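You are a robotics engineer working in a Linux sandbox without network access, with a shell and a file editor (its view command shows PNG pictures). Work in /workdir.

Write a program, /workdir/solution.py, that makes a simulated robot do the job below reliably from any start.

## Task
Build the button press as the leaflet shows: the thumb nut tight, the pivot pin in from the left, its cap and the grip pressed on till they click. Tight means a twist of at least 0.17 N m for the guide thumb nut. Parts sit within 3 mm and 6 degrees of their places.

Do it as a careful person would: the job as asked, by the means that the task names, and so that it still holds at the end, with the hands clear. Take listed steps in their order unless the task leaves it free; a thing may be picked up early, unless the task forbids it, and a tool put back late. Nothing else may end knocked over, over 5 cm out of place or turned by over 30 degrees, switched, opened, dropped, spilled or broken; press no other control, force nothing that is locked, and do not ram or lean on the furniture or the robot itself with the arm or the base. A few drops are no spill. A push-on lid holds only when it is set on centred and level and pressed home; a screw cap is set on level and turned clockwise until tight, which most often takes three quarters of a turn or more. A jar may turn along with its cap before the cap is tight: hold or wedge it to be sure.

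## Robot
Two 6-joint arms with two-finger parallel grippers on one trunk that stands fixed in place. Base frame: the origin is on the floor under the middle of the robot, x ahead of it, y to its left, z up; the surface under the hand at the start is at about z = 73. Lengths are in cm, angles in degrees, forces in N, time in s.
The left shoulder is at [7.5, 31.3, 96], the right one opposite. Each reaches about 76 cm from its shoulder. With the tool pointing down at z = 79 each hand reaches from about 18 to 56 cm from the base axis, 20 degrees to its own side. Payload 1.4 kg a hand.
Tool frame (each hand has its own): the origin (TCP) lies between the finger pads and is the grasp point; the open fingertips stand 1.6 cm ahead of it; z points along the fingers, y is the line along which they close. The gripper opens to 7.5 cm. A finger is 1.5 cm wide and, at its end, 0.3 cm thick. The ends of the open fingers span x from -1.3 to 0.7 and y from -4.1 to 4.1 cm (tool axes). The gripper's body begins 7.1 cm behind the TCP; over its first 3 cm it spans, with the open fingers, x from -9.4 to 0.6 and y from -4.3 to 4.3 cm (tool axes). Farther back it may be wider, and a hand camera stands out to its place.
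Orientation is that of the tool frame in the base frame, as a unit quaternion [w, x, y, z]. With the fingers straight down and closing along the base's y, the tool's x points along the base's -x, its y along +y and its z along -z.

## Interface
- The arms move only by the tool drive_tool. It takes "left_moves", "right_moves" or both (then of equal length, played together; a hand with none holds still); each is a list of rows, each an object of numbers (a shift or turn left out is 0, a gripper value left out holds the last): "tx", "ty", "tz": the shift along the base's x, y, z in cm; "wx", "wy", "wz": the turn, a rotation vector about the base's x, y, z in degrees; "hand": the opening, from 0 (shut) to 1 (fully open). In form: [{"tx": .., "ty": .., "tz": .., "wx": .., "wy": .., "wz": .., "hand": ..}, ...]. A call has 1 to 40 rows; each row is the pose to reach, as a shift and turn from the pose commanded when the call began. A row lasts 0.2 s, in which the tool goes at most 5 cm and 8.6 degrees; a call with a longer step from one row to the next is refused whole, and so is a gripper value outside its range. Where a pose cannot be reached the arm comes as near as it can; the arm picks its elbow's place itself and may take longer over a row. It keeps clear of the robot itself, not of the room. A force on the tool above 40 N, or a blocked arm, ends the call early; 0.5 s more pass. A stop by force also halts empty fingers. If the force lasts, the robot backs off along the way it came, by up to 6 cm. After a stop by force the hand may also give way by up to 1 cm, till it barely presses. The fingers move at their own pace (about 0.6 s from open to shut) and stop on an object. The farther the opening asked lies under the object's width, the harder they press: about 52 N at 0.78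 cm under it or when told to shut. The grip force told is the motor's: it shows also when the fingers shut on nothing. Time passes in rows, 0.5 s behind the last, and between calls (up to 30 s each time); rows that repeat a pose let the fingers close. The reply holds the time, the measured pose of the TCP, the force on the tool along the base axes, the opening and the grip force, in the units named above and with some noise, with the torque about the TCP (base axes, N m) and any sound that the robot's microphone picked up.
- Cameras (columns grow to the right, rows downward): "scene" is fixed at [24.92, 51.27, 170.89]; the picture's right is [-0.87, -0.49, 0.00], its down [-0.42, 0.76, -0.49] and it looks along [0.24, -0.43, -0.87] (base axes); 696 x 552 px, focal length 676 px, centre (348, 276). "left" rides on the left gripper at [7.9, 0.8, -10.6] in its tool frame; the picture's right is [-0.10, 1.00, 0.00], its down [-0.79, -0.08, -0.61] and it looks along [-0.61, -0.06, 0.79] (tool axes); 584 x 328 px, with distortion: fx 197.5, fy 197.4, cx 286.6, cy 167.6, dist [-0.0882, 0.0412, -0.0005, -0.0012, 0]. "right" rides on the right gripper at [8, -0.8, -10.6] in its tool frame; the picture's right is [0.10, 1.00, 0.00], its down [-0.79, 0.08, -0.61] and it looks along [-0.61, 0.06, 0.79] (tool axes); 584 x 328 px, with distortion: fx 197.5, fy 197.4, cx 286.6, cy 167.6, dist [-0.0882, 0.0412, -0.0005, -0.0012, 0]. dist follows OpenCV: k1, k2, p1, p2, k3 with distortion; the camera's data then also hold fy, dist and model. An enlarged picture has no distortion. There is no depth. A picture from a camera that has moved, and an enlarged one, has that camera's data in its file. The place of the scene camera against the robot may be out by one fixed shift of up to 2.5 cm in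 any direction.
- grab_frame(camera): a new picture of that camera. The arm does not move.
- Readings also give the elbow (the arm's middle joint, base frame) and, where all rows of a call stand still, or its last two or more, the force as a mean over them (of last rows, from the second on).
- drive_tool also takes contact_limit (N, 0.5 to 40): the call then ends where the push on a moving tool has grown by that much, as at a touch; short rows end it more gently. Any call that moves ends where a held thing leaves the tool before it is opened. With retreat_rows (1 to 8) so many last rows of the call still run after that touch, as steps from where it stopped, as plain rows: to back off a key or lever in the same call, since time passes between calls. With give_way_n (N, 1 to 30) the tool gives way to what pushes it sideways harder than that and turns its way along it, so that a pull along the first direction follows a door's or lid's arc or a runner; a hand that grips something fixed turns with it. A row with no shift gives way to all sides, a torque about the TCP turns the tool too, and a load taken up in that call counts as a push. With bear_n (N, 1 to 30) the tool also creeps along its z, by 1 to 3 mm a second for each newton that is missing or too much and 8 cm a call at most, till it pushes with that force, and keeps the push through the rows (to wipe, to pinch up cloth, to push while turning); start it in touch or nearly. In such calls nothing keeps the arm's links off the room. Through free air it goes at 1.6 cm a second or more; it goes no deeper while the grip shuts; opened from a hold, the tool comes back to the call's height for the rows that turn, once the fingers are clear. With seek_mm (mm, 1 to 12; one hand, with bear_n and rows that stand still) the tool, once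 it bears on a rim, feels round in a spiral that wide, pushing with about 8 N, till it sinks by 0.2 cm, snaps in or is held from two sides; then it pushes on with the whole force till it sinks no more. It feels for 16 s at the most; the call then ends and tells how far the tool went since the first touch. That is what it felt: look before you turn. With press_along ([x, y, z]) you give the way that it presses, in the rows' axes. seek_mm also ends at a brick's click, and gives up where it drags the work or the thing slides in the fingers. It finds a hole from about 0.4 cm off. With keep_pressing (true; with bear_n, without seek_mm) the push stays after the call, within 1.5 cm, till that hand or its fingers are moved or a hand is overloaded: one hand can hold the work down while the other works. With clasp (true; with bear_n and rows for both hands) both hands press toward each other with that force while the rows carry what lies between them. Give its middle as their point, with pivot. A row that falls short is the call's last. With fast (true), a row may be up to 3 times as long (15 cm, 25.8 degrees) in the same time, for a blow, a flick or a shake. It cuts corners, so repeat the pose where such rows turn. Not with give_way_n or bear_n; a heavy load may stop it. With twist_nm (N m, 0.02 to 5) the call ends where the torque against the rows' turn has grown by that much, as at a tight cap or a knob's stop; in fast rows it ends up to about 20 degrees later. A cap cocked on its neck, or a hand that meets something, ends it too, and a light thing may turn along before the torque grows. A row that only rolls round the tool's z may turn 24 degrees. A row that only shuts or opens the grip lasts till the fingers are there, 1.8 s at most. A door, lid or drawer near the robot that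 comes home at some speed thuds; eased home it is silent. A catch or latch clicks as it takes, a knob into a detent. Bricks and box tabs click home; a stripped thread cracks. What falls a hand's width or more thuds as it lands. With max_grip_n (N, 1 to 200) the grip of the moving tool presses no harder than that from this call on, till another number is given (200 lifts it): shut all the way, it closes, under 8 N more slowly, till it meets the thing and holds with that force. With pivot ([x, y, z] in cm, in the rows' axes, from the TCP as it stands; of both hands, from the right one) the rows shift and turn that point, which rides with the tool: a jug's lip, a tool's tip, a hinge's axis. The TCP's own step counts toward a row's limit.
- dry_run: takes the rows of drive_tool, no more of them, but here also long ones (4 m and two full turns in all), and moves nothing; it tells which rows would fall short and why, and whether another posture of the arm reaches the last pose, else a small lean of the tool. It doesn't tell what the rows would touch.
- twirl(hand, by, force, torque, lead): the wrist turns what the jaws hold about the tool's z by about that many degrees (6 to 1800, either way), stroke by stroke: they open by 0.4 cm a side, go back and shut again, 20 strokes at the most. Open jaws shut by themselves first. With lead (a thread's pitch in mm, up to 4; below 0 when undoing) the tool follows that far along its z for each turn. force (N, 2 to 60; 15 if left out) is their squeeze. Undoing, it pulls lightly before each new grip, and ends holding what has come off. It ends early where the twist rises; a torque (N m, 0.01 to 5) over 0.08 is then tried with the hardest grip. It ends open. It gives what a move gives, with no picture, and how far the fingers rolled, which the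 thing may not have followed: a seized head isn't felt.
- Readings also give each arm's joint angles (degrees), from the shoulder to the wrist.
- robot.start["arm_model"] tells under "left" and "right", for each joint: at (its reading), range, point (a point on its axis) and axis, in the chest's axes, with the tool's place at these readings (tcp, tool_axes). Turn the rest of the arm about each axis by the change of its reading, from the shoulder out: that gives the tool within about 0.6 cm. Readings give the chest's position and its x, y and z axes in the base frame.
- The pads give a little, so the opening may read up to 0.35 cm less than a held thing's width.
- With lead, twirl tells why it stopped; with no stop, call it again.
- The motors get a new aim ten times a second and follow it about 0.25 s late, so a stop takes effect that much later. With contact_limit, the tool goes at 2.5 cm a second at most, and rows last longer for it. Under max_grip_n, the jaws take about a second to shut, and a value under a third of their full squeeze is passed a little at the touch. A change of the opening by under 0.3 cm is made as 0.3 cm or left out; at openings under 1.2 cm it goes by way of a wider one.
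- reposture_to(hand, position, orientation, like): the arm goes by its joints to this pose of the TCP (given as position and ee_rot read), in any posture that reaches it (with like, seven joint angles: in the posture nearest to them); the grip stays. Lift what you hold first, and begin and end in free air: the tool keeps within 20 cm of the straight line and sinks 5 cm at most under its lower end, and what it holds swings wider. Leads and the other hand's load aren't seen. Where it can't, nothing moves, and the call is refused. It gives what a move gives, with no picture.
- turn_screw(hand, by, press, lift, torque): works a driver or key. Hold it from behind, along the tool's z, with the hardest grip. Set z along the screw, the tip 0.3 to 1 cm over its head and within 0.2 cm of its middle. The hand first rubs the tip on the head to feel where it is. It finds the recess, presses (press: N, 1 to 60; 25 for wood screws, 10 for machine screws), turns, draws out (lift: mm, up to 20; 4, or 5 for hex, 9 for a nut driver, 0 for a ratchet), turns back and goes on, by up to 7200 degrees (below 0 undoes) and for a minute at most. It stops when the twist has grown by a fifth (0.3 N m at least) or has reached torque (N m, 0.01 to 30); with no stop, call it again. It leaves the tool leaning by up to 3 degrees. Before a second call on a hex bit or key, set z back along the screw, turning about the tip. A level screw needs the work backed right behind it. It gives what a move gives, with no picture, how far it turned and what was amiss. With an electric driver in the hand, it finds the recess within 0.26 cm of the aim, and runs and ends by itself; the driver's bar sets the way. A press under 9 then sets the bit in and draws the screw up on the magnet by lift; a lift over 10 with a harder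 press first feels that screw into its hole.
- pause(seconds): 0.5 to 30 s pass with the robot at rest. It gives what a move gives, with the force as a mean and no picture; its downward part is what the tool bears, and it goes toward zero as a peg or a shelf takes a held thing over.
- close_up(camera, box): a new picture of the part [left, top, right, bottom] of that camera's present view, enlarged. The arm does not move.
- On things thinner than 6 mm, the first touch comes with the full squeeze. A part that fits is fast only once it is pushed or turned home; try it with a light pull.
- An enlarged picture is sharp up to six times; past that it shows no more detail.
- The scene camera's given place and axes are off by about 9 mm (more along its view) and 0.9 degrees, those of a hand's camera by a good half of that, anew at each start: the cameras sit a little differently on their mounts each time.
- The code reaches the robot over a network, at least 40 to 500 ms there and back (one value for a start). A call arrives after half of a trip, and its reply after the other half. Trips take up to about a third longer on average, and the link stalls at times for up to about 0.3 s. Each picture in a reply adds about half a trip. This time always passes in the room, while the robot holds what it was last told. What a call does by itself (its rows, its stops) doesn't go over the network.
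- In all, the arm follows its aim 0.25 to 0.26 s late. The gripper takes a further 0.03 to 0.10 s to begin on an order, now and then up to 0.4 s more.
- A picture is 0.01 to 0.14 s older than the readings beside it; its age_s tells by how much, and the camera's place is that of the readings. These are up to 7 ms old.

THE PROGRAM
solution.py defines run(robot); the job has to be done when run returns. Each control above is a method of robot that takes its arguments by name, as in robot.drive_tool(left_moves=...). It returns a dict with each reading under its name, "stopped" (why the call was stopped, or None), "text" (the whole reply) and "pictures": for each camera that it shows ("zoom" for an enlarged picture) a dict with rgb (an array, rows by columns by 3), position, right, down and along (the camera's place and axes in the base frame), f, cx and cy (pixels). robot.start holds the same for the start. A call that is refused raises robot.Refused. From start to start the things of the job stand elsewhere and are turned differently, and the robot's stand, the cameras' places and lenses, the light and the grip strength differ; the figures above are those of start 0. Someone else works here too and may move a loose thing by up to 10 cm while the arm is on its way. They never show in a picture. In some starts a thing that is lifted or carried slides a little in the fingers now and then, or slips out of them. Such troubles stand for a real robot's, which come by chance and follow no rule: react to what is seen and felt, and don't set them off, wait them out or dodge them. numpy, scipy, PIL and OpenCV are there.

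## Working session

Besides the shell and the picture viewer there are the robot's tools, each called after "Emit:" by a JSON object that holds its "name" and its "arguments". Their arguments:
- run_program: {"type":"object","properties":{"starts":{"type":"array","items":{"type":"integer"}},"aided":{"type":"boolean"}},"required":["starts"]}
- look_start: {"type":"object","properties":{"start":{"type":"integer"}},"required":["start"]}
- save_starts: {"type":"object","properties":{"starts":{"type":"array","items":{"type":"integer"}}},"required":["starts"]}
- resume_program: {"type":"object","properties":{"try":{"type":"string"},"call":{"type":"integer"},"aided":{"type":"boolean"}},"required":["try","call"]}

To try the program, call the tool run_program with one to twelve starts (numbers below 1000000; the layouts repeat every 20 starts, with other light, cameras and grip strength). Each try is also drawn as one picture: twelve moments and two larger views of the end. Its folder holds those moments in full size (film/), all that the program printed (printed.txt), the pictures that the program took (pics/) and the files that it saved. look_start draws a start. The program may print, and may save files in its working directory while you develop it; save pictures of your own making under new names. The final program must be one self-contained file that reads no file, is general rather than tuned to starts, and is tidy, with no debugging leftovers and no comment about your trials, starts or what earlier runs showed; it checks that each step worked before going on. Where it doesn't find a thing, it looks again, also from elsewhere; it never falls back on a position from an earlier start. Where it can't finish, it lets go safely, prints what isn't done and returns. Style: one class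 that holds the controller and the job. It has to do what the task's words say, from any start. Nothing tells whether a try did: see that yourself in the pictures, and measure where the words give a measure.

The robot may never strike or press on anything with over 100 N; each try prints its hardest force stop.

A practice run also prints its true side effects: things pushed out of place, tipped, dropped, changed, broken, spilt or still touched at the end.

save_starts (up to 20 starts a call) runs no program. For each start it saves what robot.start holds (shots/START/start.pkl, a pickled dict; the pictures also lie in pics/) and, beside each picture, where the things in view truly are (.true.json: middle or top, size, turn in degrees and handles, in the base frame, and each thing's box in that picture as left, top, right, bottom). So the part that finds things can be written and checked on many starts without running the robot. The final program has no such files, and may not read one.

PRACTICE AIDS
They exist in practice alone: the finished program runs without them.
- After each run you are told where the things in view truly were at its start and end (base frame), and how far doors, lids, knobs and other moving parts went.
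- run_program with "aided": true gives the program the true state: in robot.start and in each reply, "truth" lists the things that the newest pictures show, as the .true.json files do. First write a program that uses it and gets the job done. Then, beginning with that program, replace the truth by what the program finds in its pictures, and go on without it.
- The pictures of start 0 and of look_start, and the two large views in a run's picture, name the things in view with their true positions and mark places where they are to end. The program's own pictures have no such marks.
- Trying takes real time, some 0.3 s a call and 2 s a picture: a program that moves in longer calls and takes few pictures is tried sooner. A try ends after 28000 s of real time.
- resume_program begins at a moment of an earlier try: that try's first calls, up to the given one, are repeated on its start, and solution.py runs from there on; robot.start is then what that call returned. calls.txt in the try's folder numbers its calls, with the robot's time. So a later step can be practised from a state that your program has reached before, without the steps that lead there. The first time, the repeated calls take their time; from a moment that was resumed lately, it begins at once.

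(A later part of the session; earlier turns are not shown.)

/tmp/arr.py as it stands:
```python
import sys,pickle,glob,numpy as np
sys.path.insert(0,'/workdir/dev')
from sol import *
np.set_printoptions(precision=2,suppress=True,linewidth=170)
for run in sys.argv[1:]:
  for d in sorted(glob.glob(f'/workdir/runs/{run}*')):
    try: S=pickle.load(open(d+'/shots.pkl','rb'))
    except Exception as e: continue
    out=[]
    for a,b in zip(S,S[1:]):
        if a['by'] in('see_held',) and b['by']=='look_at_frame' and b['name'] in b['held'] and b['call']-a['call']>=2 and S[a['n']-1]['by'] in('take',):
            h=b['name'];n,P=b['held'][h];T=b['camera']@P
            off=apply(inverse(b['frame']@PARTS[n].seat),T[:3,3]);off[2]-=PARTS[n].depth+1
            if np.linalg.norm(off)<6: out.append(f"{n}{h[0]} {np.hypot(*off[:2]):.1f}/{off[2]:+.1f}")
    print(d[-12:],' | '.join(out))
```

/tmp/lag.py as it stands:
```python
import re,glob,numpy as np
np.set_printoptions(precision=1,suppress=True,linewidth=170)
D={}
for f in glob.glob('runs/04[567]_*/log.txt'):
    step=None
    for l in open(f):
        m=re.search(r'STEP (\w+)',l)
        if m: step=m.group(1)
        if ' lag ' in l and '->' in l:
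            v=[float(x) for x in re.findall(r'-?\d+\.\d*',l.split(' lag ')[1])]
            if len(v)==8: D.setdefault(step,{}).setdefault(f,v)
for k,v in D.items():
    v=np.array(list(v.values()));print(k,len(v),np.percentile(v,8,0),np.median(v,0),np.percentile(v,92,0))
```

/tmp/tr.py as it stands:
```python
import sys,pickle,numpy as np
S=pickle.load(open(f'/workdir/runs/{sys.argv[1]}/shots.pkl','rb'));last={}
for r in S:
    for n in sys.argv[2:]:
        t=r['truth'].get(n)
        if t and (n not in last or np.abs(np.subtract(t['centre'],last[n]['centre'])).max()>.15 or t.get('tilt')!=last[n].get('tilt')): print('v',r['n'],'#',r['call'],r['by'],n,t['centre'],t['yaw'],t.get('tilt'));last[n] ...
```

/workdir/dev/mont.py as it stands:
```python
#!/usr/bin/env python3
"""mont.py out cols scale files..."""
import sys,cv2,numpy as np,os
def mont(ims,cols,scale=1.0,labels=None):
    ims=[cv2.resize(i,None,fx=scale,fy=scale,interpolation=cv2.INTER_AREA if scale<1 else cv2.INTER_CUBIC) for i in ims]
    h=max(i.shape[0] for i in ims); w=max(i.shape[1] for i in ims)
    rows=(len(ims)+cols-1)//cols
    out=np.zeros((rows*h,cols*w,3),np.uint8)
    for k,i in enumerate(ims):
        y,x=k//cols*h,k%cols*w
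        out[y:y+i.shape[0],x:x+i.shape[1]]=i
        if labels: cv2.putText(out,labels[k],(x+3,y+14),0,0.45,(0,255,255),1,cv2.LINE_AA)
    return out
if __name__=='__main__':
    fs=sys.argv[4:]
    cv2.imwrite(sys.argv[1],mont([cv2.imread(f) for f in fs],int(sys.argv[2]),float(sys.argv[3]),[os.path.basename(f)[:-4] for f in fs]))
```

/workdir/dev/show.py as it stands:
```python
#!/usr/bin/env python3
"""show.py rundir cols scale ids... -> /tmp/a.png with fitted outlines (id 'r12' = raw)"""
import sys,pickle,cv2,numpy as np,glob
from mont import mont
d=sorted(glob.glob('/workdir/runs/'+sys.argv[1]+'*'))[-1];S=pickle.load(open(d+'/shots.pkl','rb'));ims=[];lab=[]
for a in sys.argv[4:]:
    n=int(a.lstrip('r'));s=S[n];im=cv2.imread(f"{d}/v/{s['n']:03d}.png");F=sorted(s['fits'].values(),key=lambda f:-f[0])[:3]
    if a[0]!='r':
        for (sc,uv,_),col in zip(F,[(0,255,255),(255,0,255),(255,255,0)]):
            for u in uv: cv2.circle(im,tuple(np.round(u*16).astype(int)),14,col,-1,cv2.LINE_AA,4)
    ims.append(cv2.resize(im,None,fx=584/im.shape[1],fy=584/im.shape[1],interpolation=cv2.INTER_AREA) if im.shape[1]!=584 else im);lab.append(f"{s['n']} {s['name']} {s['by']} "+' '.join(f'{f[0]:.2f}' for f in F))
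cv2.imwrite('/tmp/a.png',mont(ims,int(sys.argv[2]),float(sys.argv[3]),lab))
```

Emit:
{"name": "run_program", "arguments": {"starts": [87,103,110,112,121,124,126,128,133,134,138,139], "aided": true}}

```text
start 87: the program ran to its end; ended at 1681 s after 959 calls; force stops 0; side effects: none; picture: runs/048_start87/film.png
truly, at the start (base frame, cm): press frame middle [62.1, -14.6, 85.1], turned -94.0 degrees; lower die middle [44.4, 2.3, 76.4], turned -109.0 degrees; guide bush middle [41.7, 24.5, 74.8], turned 120.0 degrees; return spring middle [43.9, -10.9, 74.2], turned -163.0 degrees; press ram middle [55.9, 24.8, 78.0], turned 96.0 degrees; press lever middle [43.7, -34.9, 74.0], turned 4.0 degrees; pivot pin middle [46.3, 7.5, 77.0], turned -109.0 degrees; edge guide middle [67.7, -38.6, 74.1], turned -23.0 degrees; pivot cap middle [45.4, -21.1, 73.8], turned 81.0 degrees; lever grip middle [55.1, -44.2, 74.4], turned 36.0 degrees; guide thumb nut middle [54.9, -32.3, 73.9], turned -132.0 degrees
truly, at the end (base frame, cm): press frame middle [47.0, -15.3, 85.1], turned -88.0 degrees; lower die middle [42.6, -13.6, 78.9], turned 13.0 degrees; guide bush middle [42.6, -13.6, 89.5], turned 99.0 degrees; return spring middle [42.6, -13.5, 92.5], turned -136.0 degrees; press ram middle [42.6, -13.6, 89.7], turned 59.0 degrees; press lever middle [40.7, -13.8, 95.7], turned -88.0 degrees; pivot pin middle [48.2, -13.4, 95.7], turned 2.0 degrees; edge guide middle [42.8, -19.9, 79.8], turned -88.0 degrees; pivot cap middle [48.3, -16.3, 95.7], turned 2.0 degrees; lever grip middle [31.7, -14.1, 95.6], turned 95.0 degrees; guide thumb nut middle [42.9, -20.2, 80.2], turned 47.0 degrees
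Trying again, as the left hand was stopped on its way
The press is built.

start 103: the program ran to its end; ended at 1479 s after 935 calls; force stops 0; side effects: none; picture: runs/048_start103/film.png
truly, at the start (base frame, cm): press frame middle [49.3, -12.7, 85.1], turned -87.0 degrees; lower die middle [45.3, 7.1, 76.4], turned -87.0 degrees; guide bush middle [34.0, 21.4, 74.8], turned -100.0 degrees; return spring middle [29.9, -4.2, 74.2], turned 41.0 degrees; press ram middle [52.9, 21.7, 78.0], turned 144.0 degrees; press lever middle [34.8, -25.6, 74.0], turned -2.0 degrees; pivot pin middle [45.1, 12.6, 77.0], turned -87.0 degrees; edge guide middle [39.9, -54.3, 74.1], turned -12.0 degrees; pivot cap middle [49.3, -30.1, 73.8], turned 38.0 degrees; lever grip middle [56.9, -38.7, 74.4], turned 19.0 degrees; guide thumb nut middle [32.7, -42.9, 73.9], turned -13.0 degrees; die block middle [45.1, 12.6, 74.6], turned -87.0 degrees
truly, at the end (base frame, cm): press frame middle [49.3, -12.7, 85.1], turned -87.0 degrees; lower die middle [45.0, -11.2, 78.9], turned 25.0 degrees; guide bush middle [44.9, -11.2, 89.5], turned -154.0 degrees; return spring middle [44.9, -11.0, 92.5], turned -32.0 degrees; press ram middle [44.9, -11.1, 89.7], turned 77.0 degrees; press lever middle [43.0, -11.4, 95.7], turned -87.0 degrees; pivot pin middle [50.5, -10.8, 95.7], turned 3.0 degrees; edge guide middle [45.2, -17.5, 79.8], turned -88.0 degrees; pivot cap middle [50.7, -13.7, 95.7], turned 3.0 degrees; lever grip middle [34.0, -11.8, 95.6], turned -138.0 degrees; guide thumb nut middle [45.3, -17.8, 80.2], turned 29.0 degrees
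Trying again, as the ram is not in the spring
Trying again, as the left hand was stopped on its way
The press is built.

start 110: the program ran to its end; ended at 2182 s after 1614 calls; force stops 0; side effects: none; picture: runs/048_start110/film.png
truly, at the start (base frame, cm): press frame middle [60.0, -12.8, 85.1], turned -9.0 degrees; lower die middle [55.7, 10.9, 76.4], turned -82.0 degrees; guide bush middle [39.9, 30.4, 74.8], turned 153.0 degrees; return spring middle [42.3, 12.7, 74.2], turned 146.0 degrees; press ram middle [32.1, 29.3, 78.0], turned -123.0 degrees; press lever middle [34.5, -27.6, 74.0], turned 0.0 degrees; pivot pin middle [54.9, 16.4, 77.0], turned -82.0 degrees; edge guide middle [42.1, -13.2, 74.1], turned -92.0 degrees; pivot cap middle [31.7, -5.8, 73.8], turned -27.0 degrees; lever grip middle [45.9, -31.4, 74.4], turned -54.0 degrees; guide thumb nut middle [40.9, -22.7, 73.9], turned 36.0 degrees; die block middle [54.9, 16.4, 74.6], turned -82.0 degrees
truly, at the end (base frame, cm): press frame middle [48.5, -8.9, 85.1], turned -83.0 degrees; lower die middle [44.0, -7.7, 78.9], turned 7.0 degrees; guide bush middle [44.0, -7.7, 89.5], turned 170.0 degrees; return spring middle [43.9, -7.7, 92.5], turned 107.0 degrees; press ram middle [44.0, -7.7, 89.7], turned -165.0 degrees; press lever middle [42.1, -7.9, 95.7], turned -83.0 degrees; pivot pin middle [49.6, -6.9, 95.7], turned 7.0 degrees; edge guide middle [44.7, -13.9, 79.8], turned -83.0 degrees; pivot cap middle [49.9, -9.9, 95.7], turned 7.0 degrees; lever grip middle [33.1, -9.0, 95.6], turned -84.0 degrees; guide thumb nut middle [44.8, -14.2, 80.2], turned 143.0 degrees
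Trying again, as the guide slipped out of the right hand
Trying again, as the guide or its place is not seen
Trying again, as the guide does not go in
Trying again, as the bush slipped out of the left hand
The press is built.

start 112: the program ran to its end; ended at 1552 s after 1094 calls; force stops 0; side effects: none; picture: runs/048_start112/film.png
truly, at the start (base frame, cm): press frame middle [54.0, -9.7, 85.1], turned -91.0 degrees; lower die middle [47.6, 16.0, 76.4], turned -117.0 degrees; guide bush middle [38.1, 2.4, 74.8], turned 161.0 degrees; return spring middle [53.1, 6.9, 74.2], turned -116.0 degrees; press ram middle [59.6, 26.8, 78.0], turned 88.0 degrees; press lever middle [41.1, -35.8, 74.0], turned -2.0 degrees; pivot pin middle [50.1, 20.9, 77.0], turned -117.0 degrees; edge guide middle [59.1, -28.4, 74.1], turned 142.0 degrees; pivot cap middle [42.8, -23.5, 73.8], turned -103.0 degrees; lever grip middle [51.7, -53.9, 74.4], turned -112.0 degrees; guide thumb nut middle [58.4, -36.2, 73.9], turned -70.0 degrees; die block middle [50.1, 20.9, 74.6], turned -117.0 degrees; pink coat button middle [61.2, 53.2, 74.2], turned 146.0 degrees; blue coat button middle [61.3, 57.5, 74.2], turned -82.0 degrees; torn waist middle [39.0, -81.0, 74.7], turned -90.0 degrees
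truly, at the end (base frame, cm): press frame middle [46.7, -9.3, 85.1], turned -83.0 degrees; lower die middle [42.3, -8.1, 78.9], turned -152.0 degrees; guide bush middle [42.2, -8.0, 89.5], turned 144.0 degrees; return spring middle [42.3, -8.0, 92.5], turned -119.0 degrees; press ram middle [42.2, -8.0, 89.7], turned 44.0 degrees; press lever middle [40.3, -8.3, 95.7], turned -83.0 degrees; pivot pin middle [47.8, -7.3, 95.7], turned -173.0 degrees; edge guide middle [43.0, -14.4, 79.8], turned -82.0 degrees; pivot cap middle [48.2, -10.3, 95.7], turned 7.0 degrees; lever grip middle [31.4, -9.4, 95.6], turned -84.0 degrees; guide thumb nut middle [43.1, -14.6, 80.2], turned -23.0 degrees
The press is built.

start 121: the program ran to its end; ended at 1521 s after 936 calls; force stops 0; side effects: none; picture: runs/048_start121/film.png
truly, at the start (base frame, cm): press frame middle [51.7, -5.7, 85.1], turned -13.0 degrees; lower die middle [53.2, 13.9, 76.4], turned -87.0 degrees; guide bush middle [45.1, 13.9, 74.8], turned -98.0 degrees; return spring middle [61.7, 10.2, 74.2], turned 133.0 degrees; press ram middle [41.1, 29.5, 78.0], turned -163.0 degrees; press lever middle [35.7, -30.1, 74.0], turned 11.0 degrees; pivot pin middle [53.0, 19.4, 77.0], turned -87.0 degrees; edge guide middle [73.7, -26.5, 74.1], turned -77.0 degrees; pivot cap middle [52.7, -29.3, 73.8], turned 89.0 degrees; lever grip middle [46.2, -32.4, 74.4], turned 27.0 degrees; guide thumb nut middle [61.5, -23.9, 73.9], turned -149.0 degrees
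truly, at the end (base frame, cm): press frame middle [48.5, -6.1, 85.1], turned -77.0 degrees; lower die middle [44.0, -5.3, 78.9], turned 13.0 degrees; guide bush middle [43.9, -5.3, 89.5], turned -134.0 degrees; return spring middle [43.9, -5.2, 92.5], turned 112.0 degrees; press ram middle [43.9, -5.3, 89.7], turned 152.0 degrees; press lever middle [42.0, -5.7, 95.7], turned -78.0 degrees; pivot pin middle [49.4, -4.0, 95.7], turned 13.0 degrees; edge guide middle [45.4, -11.5, 79.8], turned -77.0 degrees; pivot cap middle [50.0, -6.9, 95.7], turned 13.0 degrees; lever grip middle [33.2, -7.6, 95.6], turned -79.0 degrees; guide thumb nut middle [45.4, -11.8, 80.2], turned -114.0 degrees
The press is built.

start 124: the program ran to its end; ended at 2301 s after 1549 calls; force stops 0; side effects: none; picture: runs/048_start124/film.png
truly, at the start (base frame, cm): press frame middle [52.7, -7.7, 85.1], turned 168.0 degrees; lower die middle [55.6, 12.5, 76.4], turned -73.0 degrees; guide bush middle [37.9, 23.2, 74.8], turned -123.0 degrees; return spring middle [35.0, 4.1, 74.2], turned -68.0 degrees; press ram middle [67.5, 24.3, 78.0], turned -103.0 degrees; press lever middle [36.9, -27.3, 74.0], turned 2.0 degrees; pivot pin middle [53.9, 17.8, 77.0], turned -73.0 degrees; edge guide middle [72.0, -46.7, 74.1], turned 36.0 degrees; pivot cap middle [54.9, -26.8, 73.8], turned 25.0 degrees; lever grip middle [58.3, -35.4, 74.4], turned -27.0 degrees; guide thumb nut middle [45.7, -26.8, 73.9], turned -115.0 degrees
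truly, at the end (base frame, cm): press frame middle [45.4, -11.5, 85.1], turned -89.0 degrees; lower die middle [35.7, -10.8, 77.8], turned 179.0 degrees; guide bush middle [41.2, -9.9, 89.5], turned -134.0 degrees; return spring middle [41.2, -9.8, 92.5], turned 116.0 degrees; press ram middle [41.2, -9.8, 89.7], turned -158.0 degrees; press lever middle [39.1, -9.7, 95.7], turned -90.0 degrees; pivot pin middle [46.7, -8.8, 95.7], turned 173.0 degrees; edge guide middle [41.2, -16.0, 79.8], turned -88.0 degrees; pivot cap middle [47.0, -12.3, 79.5], turned 115.0 degrees; lever grip middle [58.3, -35.4, 74.4], turned -27.0 degrees; guide thumb nut middle [41.2, -16.4, 80.2], turned -99.0 degrees
Trying again, as the cap is beside its place
Trying again, as the cap is beside its place
Trying again, as the cap is not at its place
Trying again, as the cap does not sit well
Trying again, as the cap is not at its place
Stopped, as the cap is not at its place
Not done: cap, grip

start 126: the program ran to its end; ended at 1834 s after 1149 calls; force stops 0; side effects: none; picture: runs/048_start126/film.png
truly, at the start (base frame, cm): press frame middle [59.2, -26.2, 85.1], turned -12.0 degrees; lower die middle [55.7, 4.3, 76.4], turned -79.0 degrees; guide bush middle [41.4, 5.5, 74.8], turned 66.0 degrees; return spring middle [28.6, -5.5, 74.2], turned 37.0 degrees; press ram middle [46.2, 13.4, 78.0], turned 60.0 degrees; press lever middle [35.6, -31.1, 74.0], turned 3.0 degrees; pivot pin middle [54.7, 9.7, 77.0], turned -79.0 degrees; edge guide middle [66.3, -48.2, 74.1], turned -58.0 degrees; pivot cap middle [41.0, -17.9, 73.8], turned -30.0 degrees; lever grip middle [37.1, -48.1, 74.4], turned -71.0 degrees; guide thumb nut middle [52.3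, -43.8, 73.9], turned 140.0 degrees; pink coat button middle [56.2, 43.2, 74.2], turned 146.0 degrees; blue coat button middle [56.3, 47.5, 74.2], turned -82.0 degrees; black coat button middle [60.5, 43.1, 74.2], turned 12.0 degrees; teal coat button middle [60.3, 47.4, 74.2], turned -28.0 degrees; shallow button tray middle [60.5, 47.5, 73.8], turned -90.0 degrees
truly, at the end (base frame, cm): press frame middle [46.6, -14.0, 85.1], turned -88.0 degrees; lower die middle [42.3, -12.3, 78.9], turned 74.0 degrees; guide bush middle [42.2, -12.4, 89.5], turned 33.0 degrees; return spring middle [42.2, -12.4, 92.5], turned -10.0 degrees; press ram middle [42.2, -12.4, 89.7], turned 38.0 degrees; press lever middle [40.3, -12.5, 95.7], turned -88.0 degrees; pivot pin middle [47.8, -12.0, 95.7], turned 2.0 degrees; edge guide middle [42.5, -18.7, 79.8], turned -88.0 degrees; pivot cap middle [47.9, -15.0, 95.7], turned 2.0 degrees; lever grip middle [31.3, -12.7, 95.6], turned -90.0 degrees; guide thumb nut middle [42.5, -19.0, 80.2], turned 173.0 degrees
Trying again, as the guide does not go in
The press is built.

start 128: the program ran to its end; ended at 1969 s after 1054 calls; force stops 0; side effects: none; picture: runs/048_start128/film.png
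truly, at the start (base frame, cm): press frame middle [53.9, 0.5, 85.1], turned -90.0 degrees; lower die middle [53.8, 25.8, 76.4], turned -57.0 degrees; guide bush middle [68.0, 18.2, 74.8], turned 65.0 degrees; return spring middle [33.0, 36.1, 74.2], turned -37.0 degrees; press ram middle [43.0, 35.0, 78.0], turned 120.0 degrees; press lever middle [34.7, -15.4, 74.0], turned 28.0 degrees; pivot pin middle [50.9, 30.4, 77.0], turned -57.0 degrees; edge guide middle [55.4, -22.5, 74.1], turned -77.0 degrees; lever grip middle [42.0, -30.2, 74.4], turned 123.0 degrees; guide thumb nut middle [45.2, -18.1, 73.9], turned -73.0 degrees; die block middle [50.9, 30.4, 74.6], turned -57.0 degrees; torn waist middle [39.0, -71.0, 74.7], turned -90.0 degrees; new waist middle [50.0, -71.0, 74.7], turned -90.0 degrees
truly, at the end (base frame, cm): press frame middle [45.8, -8.5, 85.1], turned -89.0 degrees; lower die middle [41.5, -6.8, 78.9], turned -102.0 degrees; guide bush middle [41.5, -6.8, 89.5], turned 31.0 degrees; return spring middle [41.5, -6.8, 92.5], turned -88.0 degrees; press ram middle [41.5, -6.8, 89.7], turned 66.0 degrees; press lever middle [39.5, -6.9, 95.7], turned -89.0 degrees; pivot pin middle [47.1, -6.6, 95.7], turned 1.0 degrees; edge guide middle [41.7, -13.1, 79.8], turned -90.0 degrees; pivot cap middle [47.1, -9.6, 95.7], turned 1.0 degrees; lever grip middle [30.5, -7.0, 95.6], turned -90.0 degrees; guide thumb nut middle [41.6, -13.4, 80.2], turned -76.0 degrees
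Trying again, as the left hand was stopped on its way
The press is built.

start 133: the program ran to its end; ended at 1997 s after 1447 calls; force stops 0; side effects: none; picture: runs/048_start133/film.png
truly, at the start (base frame, cm): press frame middle [66.9, -31.0, 85.1], turned -81.0 degrees; lower die middle [51.6, 8.4, 76.4], turned -67.0 degrees; guide bush middle [36.2, 33.5, 74.8], turned -135.0 degrees; return spring middle [37.9, 28.0, 74.2], turned -30.0 degrees; press ram middle [44.1, 28.5, 78.0], turned 171.0 degrees; press lever middle [38.0, -26.7, 74.0], turned -1.0 degrees; pivot pin middle [49.5, 13.5, 77.0], turned -67.0 degrees; edge guide middle [38.3, -5.3, 74.1], turned -66.0 degrees; pivot cap middle [43.6, -33.0, 73.8], turned 122.0 degrees; lever grip middle [44.2, -42.3, 74.4], turned 168.0 degrees; guide thumb nut middle [29.7, -38.6, 73.9], turned 57.0 degrees; die block middle [49.5, 13.5, 74.6], turned -67.0 degrees
truly, at the end (base frame, cm): press frame middle [46.9, -12.0, 85.1], turned -87.0 degrees; lower die middle [42.5, -10.4, 78.9], turned -88.0 degrees; guide bush middle [42.5, -10.4, 89.5], turned 178.0 degrees; return spring middle [42.4, -10.4, 92.5], turned -78.0 degrees; press ram middle [42.4, -10.4, 89.7], turned 124.0 degrees; press lever middle [40.5, -10.5, 95.7], turned -87.0 degrees; pivot pin middle [48.1, -10.1, 95.7], turned 3.0 degrees; edge guide middle [42.8, -16.7, 79.8], turned -87.0 degrees; pivot cap middle [48.2, -13.0, 95.7], turned 3.0 degrees; lever grip middle [31.6, -11.1, 95.6], turned -86.0 degrees; guide thumb nut middle [42.8, -17.0, 80.2], turned 5.0 degrees
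Trying again, as the guide does not go in
The press is built.

start 134: the program ran to its end; ended at 2846 s after 2274 calls; force stops 0; side effects: none; picture: runs/048_start134/film.png
truly, at the start (base frame, cm): press frame middle [39.9, -15.8, 85.1], turned 90.0 degrees; lower die middle [56.9, 1.6, 76.4], turned -69.0 degrees; guide bush middle [30.8, 3.9, 74.8], turned 50.0 degrees; return spring middle [58.7, -20.1, 74.2], turned -87.0 degrees; press ram middle [46.0, 15.4, 78.0], turned 76.0 degrees; press lever middle [32.2, -38.7, 74.0], turned -23.0 degrees; pivot pin middle [54.9, 6.8, 77.0], turned -69.0 degrees; edge guide middle [42.8, -52.5, 74.1], turned 37.0 degrees; pivot cap middle [44.7, -32.0, 73.8], turned 20.0 degrees; lever grip middle [58.6, -60.3, 74.4], turned 104.0 degrees; guide thumb nut middle [61.8, -33.5, 73.9], turned 48.0 degrees; die block middle [54.9, 6.8, 74.6], turned -69.0 degrees
truly, at the end (base frame, cm): press frame middle [46.2, -15.2, 85.1], turned -92.0 degrees; lower die middle [42.0, -13.3, 78.9], turned 41.0 degrees; guide bush middle [42.0, -13.4, 89.5], turned -7.0 degrees; return spring middle [41.9, -13.3, 92.5], turned -95.0 degrees; press ram middle [42.0, -13.3, 89.7], turned 44.0 degrees; press lever middle [40.0, -13.3, 95.7], turned -92.0 degrees; pivot pin middle [47.6, -13.4, 95.7], turned -2.0 degrees; edge guide middle [41.7, -19.6, 79.8], turned -91.0 degrees; pivot cap middle [47.5, -16.3, 95.7], turned 178.0 degrees; lever grip middle [31.0, -12.9, 95.6], turned 89.0 degrees; guide thumb nut middle [41.8, -19.9, 80.2], turned 98.0 degrees
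Trying again, as the ram is nowhere to be seen
Trying again, as the guide does not go in
Trying again, as the grip is beside its place
Trying again, as the grip is beside its place
Trying again, as the right hand was stopped on its way
Trying again, as the right hand was stopped on its way
The press is built.

start 138: the program ran to its end; ended at 1527 s after 966 calls; force stops 0; side effects: none; picture: runs/048_start138/film.png
truly, at the start (base frame, cm): press frame middle [53.6, -2.4, 85.1], turned -102.0 degrees; lower die middle [49.3, 17.4, 76.4], turned -82.0 degrees; guide bush middle [36.8, 33.0, 74.8], turned 23.0 degrees; return spring middle [46.7, 36.9, 74.2], turned -70.0 degrees; press ram middle [51.6, 29.2, 78.0], turned -165.0 degrees; press lever middle [39.0, -27.8, 74.0], turned 2.0 degrees; pivot pin middle [48.6, 22.8, 77.0], turned -82.0 degrees; edge guide middle [60.3, -23.8, 74.1], turned -103.0 degrees; pivot cap middle [44.7, -29.8, 73.8], turned 30.0 degrees; lever grip middle [51.6, -43.5, 74.4], turned 59.0 degrees; guide thumb nut middle [32.1, -35.0, 73.9], turned -27.0 degrees; die block middle [48.6, 22.8, 74.6], turned -82.0 degrees; torn waist middle [39.0, -76.0, 74.7], turned -90.0 degrees
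truly, at the end (base frame, cm): press frame middle [47.0, -4.7, 85.1], turned -81.0 degrees; lower die middle [42.6, -3.7, 78.9], turned -104.0 degrees; guide bush middle [42.5, -3.6, 89.5], turned 13.0 degrees; return spring middle [42.4, -3.7, 92.5], turned -105.0 degrees; press ram middle [42.5, -3.6, 89.7], turned 154.0 degrees; press lever middle [40.6, -4.1, 95.7], turned -81.0 degrees; edge guide middle [43.6, -9.9, 79.8], turned -82.0 degrees; pivot cap middle [48.5, -5.6, 95.7], turned 9.0 degrees; lever grip middle [31.7, -5.5, 95.6], turned 104.0 degrees; guide thumb nut middle [43.6, -10.2, 80.2], turned 9.0 degrees
The press is built.

start 139: the program ran to its end; ended at 1802 s after 1159 calls; force stops 0; side effects: none; picture: runs/048_start139/film.png
truly, at the start (base frame, cm): press frame middle [41.7, -12.4, 85.1], turned 168.0 degrees; lower die middle [61.4, 9.6, 76.4], turned -81.0 degrees; guide bush middle [39.7, 4.0, 74.8], turned -93.0 degrees; return spring middle [34.8, 3.8, 74.2], turned 170.0 degrees; press ram middle [40.5, 27.2, 78.0], turned -113.0 degrees; press lever middle [41.2, -38.8, 74.0], turned 21.0 degrees; pivot pin middle [60.5, 15.0, 77.0], turned -81.0 degrees; edge guide middle [69.0, -23.4, 74.1], turned -55.0 degrees; pivot cap middle [51.3, -32.2, 73.8], turned -121.0 degrees; lever grip middle [53.2, -45.6, 74.4], turned 103.0 degrees; guide thumb nut middle [59.7, -33.7, 73.9], turned 80.0 degrees; die block middle [60.5, 15.0, 74.6], turned -81.0 degrees
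truly, at the end (base frame, cm): press frame middle [48.0, -10.9, 85.1], turned -85.0 degrees; lower die middle [43.6, -9.5, 78.9], turned 39.0 degrees; guide bush middle [43.5, -9.5, 89.5], turned -132.0 degrees; return spring middle [43.4, -9.5, 92.5], turned 140.0 degrees; press ram middle [43.5, -9.5, 89.7], turned -141.0 degrees; press lever middle [41.6, -9.8, 95.7], turned -84.0 degrees; pivot pin middle [49.1, -8.9, 95.7], turned 5.0 degrees; edge guide middle [44.1, -15.9, 79.8], turned -85.0 degrees; pivot cap middle [49.4, -11.9, 95.7], turned -175.0 degrees; lever grip middle [32.6, -10.7, 95.6], turned -84.0 degrees; guide thumb nut middle [44.2, -16.1, 80.2], turned 134.0 degrees
Trying again, as the ram is not in the spring
Trying again, as the ram is not in the spring
The press is built.
```

```bash
cd /workdir; export OMP_NUM_THREADS=1 OPENBLAS_NUM_THREADS=1; python /tmp/arr.py 048; sed -i 's/04\[567\]_/048_/' /tmp/lag.py; python /tmp/lag.py
```

```text
048_start103 dier 0.2/-0.1 | guider 0.4/-0.6 | nutr 0.1/+0.1 | bushr 0.3/-0.1 | springr 0.3/-0.0 | raml 0.2/+0.2 | raml 0.5/-0.2 | leverr 0.3/+0.3 | pinl 0.4/+0.1 | capr 0.6/+0.1 | gripr 0.1/-0.4
048_start110 dier 0.4/-0.3 | guider 0.4/+0.2 | guider 0.2/-0.2 | guider 0.3/-0.1 | nutr 0.3/+0.0 | bushl 0.1/+0.3 | springr 0.7/-0.0 | ramr 0.3/-0.2 | leverr 0.5/+0.2 | pinl 0.1/-0.0 | capr 0.4/-0.4 | gripr 0.4/+0.1
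048_start112 diel 0.6/+0.8 | guider 0.0/+0.0 | nutr 0.2/-0.0 | bushl 0.3/-0.5 | springl 0.1/+0.1 | raml 0.3/-0.4 | leverr 0.9/-0.5 | pinl 0.2/+0.0 | capr 0.4/+0.2 | gripr 0.6/-0.1
048_start121 diel 0.3/-0.1 | guider 0.2/-0.4 | nutr 0.3/-0.5 | bushr 0.2/-0.1 | springl 0.4/+0.1 | raml 0.2/+0.6 | leverr 0.5/+0.1 | pinl 0.2/+0.1 | capr 0.4/+0.0 | gripr 0.3/-0.1
048_start124 diel 0.3/+0.2 | guider 0.4/-0.4 | nutr 0.2/+0.0 | bushl 0.2/+0.4 | springl 0.1/+0.6 | raml 0.3/-0.1 | leverr 0.2/-0.1 | pinl 0.1/-0.1 | capr 0.4/+0.1 | capr 0.2/+0.2 | capr 0.2/-0.1 | capr 0.2/+0.0 | capr 0.5/-0.0
048_start126 dier 0.1/-0.2 | guider 0.2/-0.4 | guider 0.2/-0.6 | nutr 0.3/+0.1 | bushr 0.5/-0.4 | springr 0.2/-0.1 | ramr 0.6/-0.1 | leverr 0.1/-0.2 | pinl 0.1/-0.2 | capr 0.4/+0.1 | gripr 0.4/-0.1
048_start128 diel 0.2/+0.1 | guider 0.4/-0.2 | nutr 0.2/-0.3 | bushl 0.4/+0.1 | springl 0.3/-0.4 | raml 0.5/+0.3 | leverr 0.2/-0.0 | pinl 0.5/-0.0 | capr 0.3/+0.1 | gripr 0.1/+0.0
048_start133 diel 0.2/-0.0 | guider 0.2/-0.4 | guider 0.1/-0.0 | nutr 0.3/+0.1 | bushl 0.0/+0.3 | springl 0.4/+0.1 | raml 0.1/+0.4 | leverr 0.4/-0.4 | pinl 0.1/+0.3 | capr 0.5/+0.1 | gripr 0.3/-0.1
048_start134 diel 0.4/+0.4 | guider 0.2/-0.3 | guider 0.3/-0.2 | nutr 0.4/-0.2 | bushr 0.1/-0.0 | springr 0.4/-0.2 | ramr 0.2/-0.3 | leverr 0.2/-0.1 | pinl 0.5/-0.1 | capr 0.5/+0.3 | gripr 0.7/-0.0 | gripr 1.8/+0.3 | gripr 1.2/-0.1
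048_start138 diel 0.3/-0.2 | guider 0.3/-0.1 | nutr 0.1/+0.1 | bushl 0.3/+0.1 | springl 0.2/-0.2 | raml 0.4/-0.0 | leverr 0.4/-0.2 | pinl 0.2/+0.0 | capr 0.6/+0.4 | gripr 0.4/-0.1
048_start139 diel 0.4/-0.2 | guider 0.5/-0.4 | nutr 0.2/-0.6 | bushr 0.1/-0.1 | springr 0.2/-0.0 | raml 0.4/+0.1 | raml 0.3/+0.0 | raml 0.3/+0.0 | leverr 0.1/+0.1 | pinl 0.1/+0.3 | capr 0.7/+0.1 | gripr 0.3/-0.0
/048_start87 dier 0.4/-0.3 | guider 0.4/-0.4 | nutr 0.2/-0.2 | bushl 0.1/+0.2 | springl 0.4/-0.1 | raml 0.3/-0.1 | leverr 0.2/-0.1 | pinl 0.1/+0.1 | capr 0.6/+0.2 | gripr 0.6/+0.2
die 12 [-0.6 -1.4 -0.9 -0.7  0.3  0.5  0.2  0.2] [-0.3 -1.2 -0.3 -0.5  0.4  0.9  0.6  0.6] [-0.2 -0.7 -0.1  0.2  0.5  1.   0.8  1.2]
guide 12 [-0.7 -1.  -0.8 -1.2  0.3  0.8  0.3  0.4] [-0.5 -0.8 -0.6 -0.6  0.5  1.   0.6  0.7] [-0.4 -0.6 -0.2 -0.4  0.6  1.1  0.9  0.9]
nut 12 [-0.6 -1.  -0.8 -0.8  0.4  0.7  0.3  0.3] [-0.5 -0.7 -0.5 -0.6  0.4  0.9  0.6  0.5] [-0.3 -0.6 -0.2 -0.6  0.6  1.   1.   0.8]
bush 12 [-0.5 -1.3 -0.8 -1.4  0.4  0.5  0.3 -0.1] [-0.3 -0.8 -0.4 -0.9  0.5  0.8  0.6  0.4] [-0.1 -0.5  0.1 -0.5  0.7  1.   1.2  0.7]
spring 12 [-0.6 -1.2 -1.  -1.6  0.3  0.5  0.2 -0.2] [-0.4 -1.  -0.3 -0.9  0.6  0.8  0.8  0.2] [-0.2 -0.5  0.1 -0.5  0.7  1.1  1.5  0.8]
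ram 12 [-0.5 -1.5 -1.  -1.9  0.3  0.4  0.1 -0.5] [-0.3 -1.1 -0.5 -0.9  0.5  0.8  0.8  0.2] [-0.1 -0.6  0.4 -0.6  0.7  1.3  1.6  0.6]
lever 12 [-0.7 -1.7 -0.4 -1.3  0.4  0.3  0.7 -0. ] [-0.5 -1.4 -0.1 -1.1  0.5  0.5  1.2  0.3] [-0.3 -0.5  0.1 -0.7  0.6  0.7  1.3  0.5]
pin 12 [-0.7 -0.9 -1.  -1.9  0.1  0.6  0.5 -0.7] [-0.5 -0.6 -0.5 -0.9  0.3  0.9  0.6  0.2] [-0.4 -0.5 -0.1 -0.7  0.6  1.2  1.1  0.7]
cap 12 [-1.  -1.5 -0.4 -1.5  0.3  0.3  0.6 -0.5] [-0.6 -1.3  0.2 -0.6  0.4  0.6  1.3  0.4] [-0.5 -1.   0.3 -0.1  0.6  0.8  1.7  1. ]
grip 11 [-0.5 -1.3 -0.5 -1.   0.3  0.1  0.7  0.1] [-0.4 -1.  -0.1 -0.9  0.5  0.5  0.9  0.3] [-0.2 -0.7  0.  -0.7  0.6  0.8  1.1  0.7]
```

```bash
cd /workdir; grep -v "twist\|drag\|frame ok" runs/048_start124/log.txt | sed 's/ lag .*//; s/real=[0-9]* cpu=[0-9]*//' | cut -c1-170 | awk '/STEP cap/{f=1} f{print} /TROUBLE cap/{exit}' | head -70; python /tmp/tr.py 048_start124 'pivot cap' 'pivot pin' 'press lever' | awk '/pivot pin/ && /look_at/{f=1} f' | head -24
```

```text
[#857 t=1389 ] STEP cap
[#857 t=1389 ] plan cap right 20 w 2.02 skew 0 cost 0.2 None
   v355 cap loose 0.55 [ 0.46  0.12 -0.44]
   v356 cap loose 0.42 [ 0.04 -0.15  0.04]
   v357 right held True 0.57 [-0.07 -0.05  0.04] [-0.69  0.1   0.04]
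[#869 t=1406 ] take right cap True gap 1.86 [ 3. 54. 78. 29. -1. -3.]
   v359 right held True 0.42 [0.   0.01 0.02] [-0.    0.24  0.01]
   v361 left held True 0.50 [ 0.31 -0.04  0.37] [ 0.03 -0.43  0.07]
   settle in 4
   v363 right held True 0.58 [ 0.59 -0.02 -0.01] [-0.05 28.6   0.02]
   v365 left held False 0.54 [0. 0. 0.] [0. 0. 0.]
   v367 right held True 0.50 [-0.58  0.06 -0.59] [ -0.09 -27.54  -0.14]
   v369 left held False 0.48 [0. 0. 0.] [0. 0. 0.]
   v371 right held True 0.44 [-0.03 -0.   -0.05] [-0.03 -0.15 -0.08]
   v373 left held True 0.49 [ 0.26 -0.04  0.33] [-0.19 -0.65  0.13]
   v375 right held True 0.44 [-0.03 -0.   -0.  ] [ 0.05 -0.06  0.  ]
   v377 left held True 0.51 [ 0.02 -0.01 -0.  ] [ 0.16 -0.03 -0.1 ]
   settle in 3
   settle in 4
   v380 right held True 0.41 [-0.    0.   -0.01] [ 0.01 -0.    0.05]
   v382 left held None 0.00 [0. 0. 0.] [0. 0. 0.]
   settle in 4
   #923 rock [0.21 0.06 1.04] -> [-0.09 -0.01  0.21 -0.74  0.49  0.13]
[#923 t=1468 ] enter ['right'] None
[#923 t=1468 ] lower ['right'] True
   press True l at [-3.7   5.7  22.91] q [-19.  49.  96. -55. -67.  80.] maxlead [2.8 0.4 0.3 0.3 2.9 0.2] r at [ 3.82  5.53 22.89] q [  3.  47.  79.  59.  70. -85.] maxl
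   ! #925 drive_tool None ['heard: snap']
   press True l at [-3.64  5.62 22.94] q [-20.  49.  96. -55. -67.  80.] maxlead [5.5 0.4 0.6 0.6 5.  0.2] r at [ 3.73  5.57 22.98] q [  3.  46.  80.  57.  69. -86.] maxl
[#925 t=1474 ] press ['right', 'left'] None
   v384 right held True 0.48 [ 1.07 -0.06  0.42] [-1.35 27.65 -0.03]
   v386 left held None 0.00 [0. 0. 0.] [0. 0. 0.]
   v388 right held True 0.48 [ 0.03 -0.01  0.04] [-0.05  0.17  0.01]
   v390 left held None 0.00 [0. 0. 0.] [0. 0. 0.]
[#933 t=1474 ] leave TROUBLE the cap is beside its place
[#933 t=1474 ] TROUBLE cap the cap is beside its place
v 337 # 819 look_at_frame pivot pin [46.6, -0.7, 95.9] 4.0 90
v 341 # 828 look_at_frame pivot pin [46.6, -1.2, 95.7] 3.0 90
v 345 # 842 look_at_frame pivot pin [47.3, -6.5, 95.7] 5.0 90
v 357 # 869 see_held pivot cap [54.8, -26.9, 75.4] 25.0 0
v 358 # 872 look_at_frame pivot cap [47.8, -11.8, 95.7] 2.0 89
v 362 # 881 look_at_frame pivot cap [47.5, -11.2, 95.4] 2.0 89
v 366 # 886 look_at_frame pivot cap [47.5, -10.5, 95.9] -42.0 61
v 366 # 886 look_at_frame pivot pin [47.3, -6.3, 95.7] 5.0 90
v 370 # 892 look_at_frame pivot cap [47.5, -11.2, 96.0] 0.0 88
v 374 # 898 look_at_frame pivot cap [47.5, -11.0, 95.7] 1.0 89
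v 379 # 914 look_at_frame pivot pin [47.3, -6.5, 95.8] 4.0 91
v 383 # 926 look_at_frame pivot cap [47.5, -9.4, 95.8] 4.0 90
v 383 # 926 look_at_frame pivot pin [47.3, -6.5, 95.8] 4.0 90
v 391 # 939 see_held pivot cap [41.0, -37.5, 75.5] -69.0 13
v 391 # 939 see_held pivot pin [47.4, -8.6, 95.7] 6.0 88
v 391 # 939 see_held press lever [39.9, -10.2, 95.7] -87.0 90
v 392 # 946 check_frame pivot cap [40.7, -37.4, 73.8] -71.0 0
v 401 # 964 see_held pivot cap [40.5, -37.4, 75.8] -71.0 0
v 402 # 967 look_at_frame pivot cap [47.7, -15.1, 96.1] -175.0 90
v 406 # 973 look_at_frame pivot cap [47.7, -14.4, 95.7] -173.0 89
v 411 # 988 look_at_frame pivot pin [47.3, -8.8, 95.7] 7.0 89
v 415 # 998 look_at_frame pivot cap [47.2, -12.9, 95.5] -175.0 90
v 423 # 1011 see_held pivot cap [47.1, -27.9, 75.4] -57.0 0
v 423 # 1011 see_held pivot pin [47.3, -8.8, 95.7] 8.0 88
```

```bash
cd /workdir; grep -v "twist\|drag\|frame ok\|settle\|loose" runs/048_start124/log.txt | sed 's/ lag .*//; s/real=[0-9]* cpu=[0-9]*//' | cut -c1-150 | awk '/TROUBLE cap/{f=1} f{print}' | sed -n 2,95p;  python /tmp/tr.py 048_start124 'lower die' 'press frame' | tail -8
```

```text
   ! #938 drive_tool None ['heard: pop']
   v391 right held True 0.54 [-0.01 -0.03  0.15] [-0.21 -0.1   0.04]
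[#943 t=1497 ] forget ['cap'] None
[#943 t=1497 ] lay_down ['right'] None
[#943 t=1497 ] set_down ['right'] None
[#943 t=1497 ] recover [Trouble('the cap is beside its place')] None
[#953 t=1518 ] survey 7 pics; sought ['cap'] errors {} frame [ 46.99 -11.79 -86.34] ([46.3, -11.7], -86.0, 0)
[#953 t=1518 ] STEP cap
[#953 t=1518 ] plan cap right 25 w 2.02 skew 0 cost 0.3 None
   v401 right held True 0.58 [0.02 0.02 0.02] [-0.51 -0.02 -0.03]
[#964 t=1530 ] take right cap True gap 1.86 [-12.  27. 127.   2.   0.   2.]
   v403 right held True 0.55 [-0.03  0.02 -0.03] [-0.01 -0.07  0.22]
   v405 left held True 0.64 [ 0.21 -0.21  0.18] [0.01 0.07 0.09]
   v407 right held True 0.55 [-0.01  0.01 -0.01] [ 0.   -0.02  0.04]
   v409 left held True 0.58 [ 0.01 -0.01  0.01] [ 0.   -0.01 -0.  ]
   v412 right held True 0.52 [-0.    0.    0.01] [ 0.   -0.01  0.03]
   v414 left held None 0.00 [0. 0. 0.] [0. 0. 0.]
[#993 t=1566 ] enter ['right'] None
   #994 lower [-0.09  0.04  0.72] -> [-0.15 -0.36  0.05 -0.07  0.4  -0.38]
[#994 t=1567 ] lower ['right'] True
   press True l at [-3.7   5.83 23.06] q [-25.  40.  91. -20. -63.   2.] maxlead [2.9 0.3 0.5 3.3 0.2 0.6] r at [ 3.91  5.03 22.78] q [ -1.  33. 106. 
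   press True l at [-3.6   5.72 23.04] q [-25.  40.  91. -20. -63.   2.] maxlead [5.5 0.4 0.8 5.9 0.3 0.8] r at [ 3.98  5.02 22.87] q [ -1.  33. 106. 
   press True l at [-3.59  5.69 23.04] q [-25.  40.  91. -21. -63.   2.] maxlead [7.5 0.3 1.6 7.1 0.4 0.5] r at [ 4.08  4.88 22.78] q [ -2.  33. 107. 
[#997 t=1576 ] press ['right', 'left'] None
   v416 right held True 0.46 [-0.01  0.01  0.  ] [0.01 0.05 0.06]
   v418 left held None 0.00 [0. 0. 0.] [0. 0. 0.]
   v420 right held True 0.46 [-0.01  0.01 -0.01] [0.01 0.04 0.03]
   v422 left held None 0.00 [0. 0. 0.] [0. 0. 0.]
[#1005 t=1576 ] leave TROUBLE the cap is beside its place
[#1005 t=1576 ] TROUBLE cap the cap is beside its place
   v423 right held True 0.60 [ 0.02 -0.01  0.05] [ 0.18 -0.14  0.02]
[#1015 t=1597 ] set_down ['right'] None
[#1015 t=1597 ] recover [Trouble('the cap is beside its place')] None
[#1022 t=1609 ] survey 5 pics; sought [] errors {} frame [ 46.99 -11.81 -86.23] ([46.3, -11.7], -86.0, 0)
[#1022 t=1609 ] STEP cap
[#1022 t=1609 ] plan cap right 30 w 2.02 skew 0 cost 0.4 None
[#1024 t=1618 ] forget ['cap'] None
[#1024 t=1618 ] take right cap False gap 3.99 [  3.  27. 125.  -1.   1.   1.]
[#1036 t=1636 ] survey 10 pics; sought ['cap'] errors {} frame [ 46.99 -11.81 -86.24] ([46.3, -11.7], -86.0, 0)
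[#1036 t=1636 ] plan cap right 30 w 2.02 skew 0 cost 0.5 None
   v442 right held True 0.60 [ 0.12  0.12 -0.06] [ 0.05 -0.02  0.06]
[#1045 t=1646 ] take right cap True gap 1.86 [  7.  22. 136.   1. -21. -43.]
   v444 right held True 0.52 [-0.06  0.09  0.02] [-0.    0.18 -0.01]
   v446 left held True 0.56 [ 0.06 -0.1  -0.01] [ 0.   -0.01  0.2 ]
   v449 right held True 0.52 [-0.    0.01  0.  ] [ 0.    0.06 -0.04]
   v451 left held None 0.00 [0. 0. 0.] [0. 0. 0.]
   v453 right held True 0.53 [-0.    0.01  0.  ] [-0.    0.05 -0.04]
   v455 left held None 0.00 [0. 0. 0.] [0. 0. 0.]
   #1077 rock [-0.14 -0.1   0.83] -> [-0.34  0.09  0.29  0.86  1.16 -0.23]
[#1077 t=1690 ] enter ['right'] None
   #1078 lower [-0.34  0.09  0.29] -> [-0.26  0.1   0.17  0.2   0.33  0.38]
[#1078 t=1692 ] lower ['right'] True
   press True l at [-3.71  5.71 22.81] q [-28.  39. 115. -63. -58. -60.] maxlead [2.9 0.5 0.6 0.8 2.2 0.2] r at [ 4.25  4.79 22.74] q [ -2.  37. 125. 
   press True l at [-3.61  5.56 22.85] q [-28.  39. 115. -64. -58. -59.] maxlead [5.5 0.5 1.  1.9 4.  0.1] r at [ 4.22  4.8  22.7 ] q [ -2.  37. 125. 
   press True l at [-3.56  5.55 22.8 ] q [-28.  39. 114. -64. -58. -60.] maxlead [7.5 0.  2.2 1.4 5.4 0.3] r at [ 4.    4.81 22.77] q [ -1.  37. 125. 
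[#1081 t=1701 ] press ['right', 'left'] None
   v457 right held False 0.40 [0. 0. 0.] [ 0.01 -0.   -0.  ]
   v459 left held None 0.00 [0. 0. 0.] [0. 0. 0.]
   v461 right held True 0.42 [0.04 0.09 0.  ] [ 0.03 -0.02 -2.32]
   v463 left held None 0.00 [0. 0. 0.] [0. 0. 0.]
[#1092 t=1707 ] leave ['right'] None
   ! #1097 drive_tool None ['heard: thud']
   v465 right focus cap False 0.22 [ 0. -0. -0.  0.  0.  0.]
   v467 right focus cap False 0.19 [ 0. -0. -0.  0.  0.  0.]
   v469 right focus cap False 0.24 [ 0. -0. -0.  0.  0.  0.]
   v471 right focus cap False 0.25 [ 0. -0. -0.  0.  0.  0.]
[#1108 t=1728 ] forget ['cap'] None
[#1108 t=1728 ] see_seated TROUBLE the cap is not at its place
[#1108 t=1728 ] TROUBLE cap the cap is not at its place
[#1108 t=1728 ] recover [Lost('the cap is not at its place')] None
   v477 right focus cap False 0.15 [0. 0. 0. 0. 0. 0.]
   v479 right focus cap False 0.22 [0. 0. 0. 0. 0. 0.]
   v481 right focus cap False 0.24 [0. 0. 0. 0. 0. 0.]
   v483 right focus cap False 0.24 [0. 0. 0. 0. 0. 0.]
[#1126 t=1760 ] forget ['cap'] None
[#1126 t=1760 ] see_seated TROUBLE the cap is not at its place
[#1153 t=1793 ] survey 37 pics; sought ['cap'] errors {} frame [ 47.01 -11.83 -86.33] ([46.3, -11.7], -86.0, 0)
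[#1153 t=1793 ] STEP cap
[#1153 t=1793 ] plan cap right 90 w 1.7 skew -30 cost 3.2 (array([ 42.56, -39.36]), array([0.6, 0.8, 0. ]))
   v511 right held False 0.34 [ 0.04 -0.09 -0.04] [-0.02 -0.03  0.01]
[#1166 t=1812 ] take right cap True gap 1.56 [  1.  61.  67.  57.  41. -82.]
   v512 right held None 0.00 [ 0.05 -0.05 -0.  ] [-0.06  0.01 -0.02]
[#1172 t=1823 ] set_down ['right'] None
[#1172 t=1823 ] plan cap right 70 w 2.02 skew 0 cost 1.0 None
   v515 right held True 0.48 [-0.   -0.07 -0.13] [-0.81 -1.41 -0.07]
[#1184 t=1838 ] take right cap True gap 1.86 [-32.  36. 118.  26.  20. -90.]
   v517 right held True 0.49 [ 0.15  0.19 -0.15] [ 0.   -2.85 -3.03]
   v519 left held False 0.41 [0. 0. 0.] [0. 0. 0.]
   v521 right held True 0.48 [ 0.01  0.08 -0.06] [ 0.   -0.86 -0.99]
   v523 left held True 0.44 [ 0.    0.08 -0.05] [-0.02 -0.79 -0.81]
   v525 right held True 0.47 [ 0.    0.01 -0.01] [-0.   -0.19 -0.26]
   v527 left held False 0.46 [0. 0. 0.] [0. 0. 0.]
   v530 right held True 0.47 [ 0.    0.01 -0.01] [ 0.   -0.11 -0.17]
   v532 left held None 0.00 [0. 0. 0.] [0. 0. 0.]
v 118 # 241 look_at_frame lower die [41.4, -6.8, 80.4] -89.0 1
v 119 # 242 see_held lower die [41.5, -6.8, 80.5] -89.0 0
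v 120 # 249 look_at_frame lower die [41.8, -7.0, 79.0] -89.0 0
v 391 # 939 see_held lower die [41.9, -10.3, 78.9] -101.0 0
v 391 # 939 see_held press frame [46.3, -11.7, 85.1] -86.0 0
v 670 # 1494 see_held lower die [42.1, -10.3, 79.0] -102.0 0
v 683 # 1534 look_at_frame lower die [35.7, -10.8, 77.8] 179.0 180
v 683 # 1534 look_at_frame press frame [45.4, -11.5, 85.1] -89.0 0
```

```bash
cd /workdir; python /tmp/tr.py 048_start124 'pivot cap' 'pivot pin' 'press lever' | awk '$2>=391' | head -40; cd dev; python show.py 048_start124 4 0.56 363 384 410 412 413 414 415 416 417 418 455 459
```

```text
v 391 # 939 see_held pivot cap [41.0, -37.5, 75.5] -69.0 13
v 391 # 939 see_held pivot pin [47.4, -8.6, 95.7] 6.0 88
v 391 # 939 see_held press lever [39.9, -10.2, 95.7] -87.0 90
v 392 # 946 check_frame pivot cap [40.7, -37.4, 73.8] -71.0 0
v 401 # 964 see_held pivot cap [40.5, -37.4, 75.8] -71.0 0
v 402 # 967 look_at_frame pivot cap [47.7, -15.1, 96.1] -175.0 90
v 406 # 973 look_at_frame pivot cap [47.7, -14.4, 95.7] -173.0 89
v 411 # 988 look_at_frame pivot pin [47.3, -8.8, 95.7] 7.0 89
v 415 # 998 look_at_frame pivot cap [47.2, -12.9, 95.5] -175.0 90
v 423 # 1011 see_held pivot cap [47.1, -27.9, 75.4] -57.0 0
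v 423 # 1011 see_held pivot pin [47.3, -8.8, 95.7] 8.0 88
v 424 # 1018 check_frame pivot cap [46.8, -27.9, 73.8] -58.0 0
v 429 # 1024 take pivot cap [37.8, -29.5, 73.8] -60.0 0
v 442 # 1045 see_held pivot cap [37.8, -29.6, 75.7] -60.0 0
v 443 # 1048 look_at_frame pivot cap [47.6, -14.6, 95.9] 4.0 90
v 448 # 1061 look_at_frame pivot pin [47.3, -9.0, 95.7] 6.0 89
v 452 # 1068 look_at_frame pivot cap [47.7, -14.1, 95.8] 3.0 90
v 456 # 1082 look_at_frame pivot cap [47.4, -12.8, 95.7] -3.0 90
v 456 # 1082 look_at_frame pivot pin [47.3, -9.0, 95.7] 4.0 90
v 464 # 1098 look_at_frame pivot cap [50.7, -14.1, 79.7] -52.0 90
v 464 # 1098 look_at_frame pivot pin [47.4, -9.0, 95.7] 6.0 88
v 511 # 1166 see_held pivot cap [50.5, -12.8, 81.2] -73.0 90
v 512 # 1168 see_held pivot cap [40.3, -39.2, 74.9] 136.0 97
v 513 # 1174 take pivot cap [39.6, -38.5, 74.0] 149.0 90
v 515 # 1184 see_held pivot cap [39.7, -38.5, 75.9] 149.0 89
v 516 # 1187 look_at_frame pivot cap [47.8, -14.8, 95.4] -176.0 89
v 520 # 1193 look_at_frame pivot cap [47.7, -14.5, 95.6] -174.0 86
v 524 # 1199 look_at_frame pivot cap [47.7, -14.4, 95.9] -174.0 84
v 528 # 1206 look_at_frame pivot cap [47.5, -14.3, 95.8] -173.0 84
v 529 # 1213 look_at_frame pivot pin [47.3, -9.1, 95.7] 4.0 91
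v 533 # 1227 look_at_frame pivot cap [47.5, -13.2, 95.5] -173.0 85
v 533 # 1227 look_at_frame pivot pin [47.4, -9.1, 95.7] 5.0 90
v 537 # 1233 look_at_frame pivot cap [47.5, -14.7, 95.8] -173.0 84
v 541 # 1239 look_at_frame pivot cap [47.5, -14.0, 95.8] -173.0 84
v 545 # 1254 look_at_frame pivot cap [47.4, -13.2, 95.5] -173.0 84
v 549 # 1260 look_at_frame pivot cap [47.6, -14.7, 95.7] -173.0 84
v 553 # 1269 look_at_frame pivot cap [47.5, -14.1, 95.8] -173.0 83
v 557 # 1285 look_at_frame pivot cap [47.4, -13.2, 95.6] -173.0 84
v 565 # 1301 look_at_frame pivot cap [53.1, -16.4, 79.7] 142.0 90
v 565 # 1301 look_at_frame pivot pin [47.4, -9.1, 95.7] 6.0 88
```

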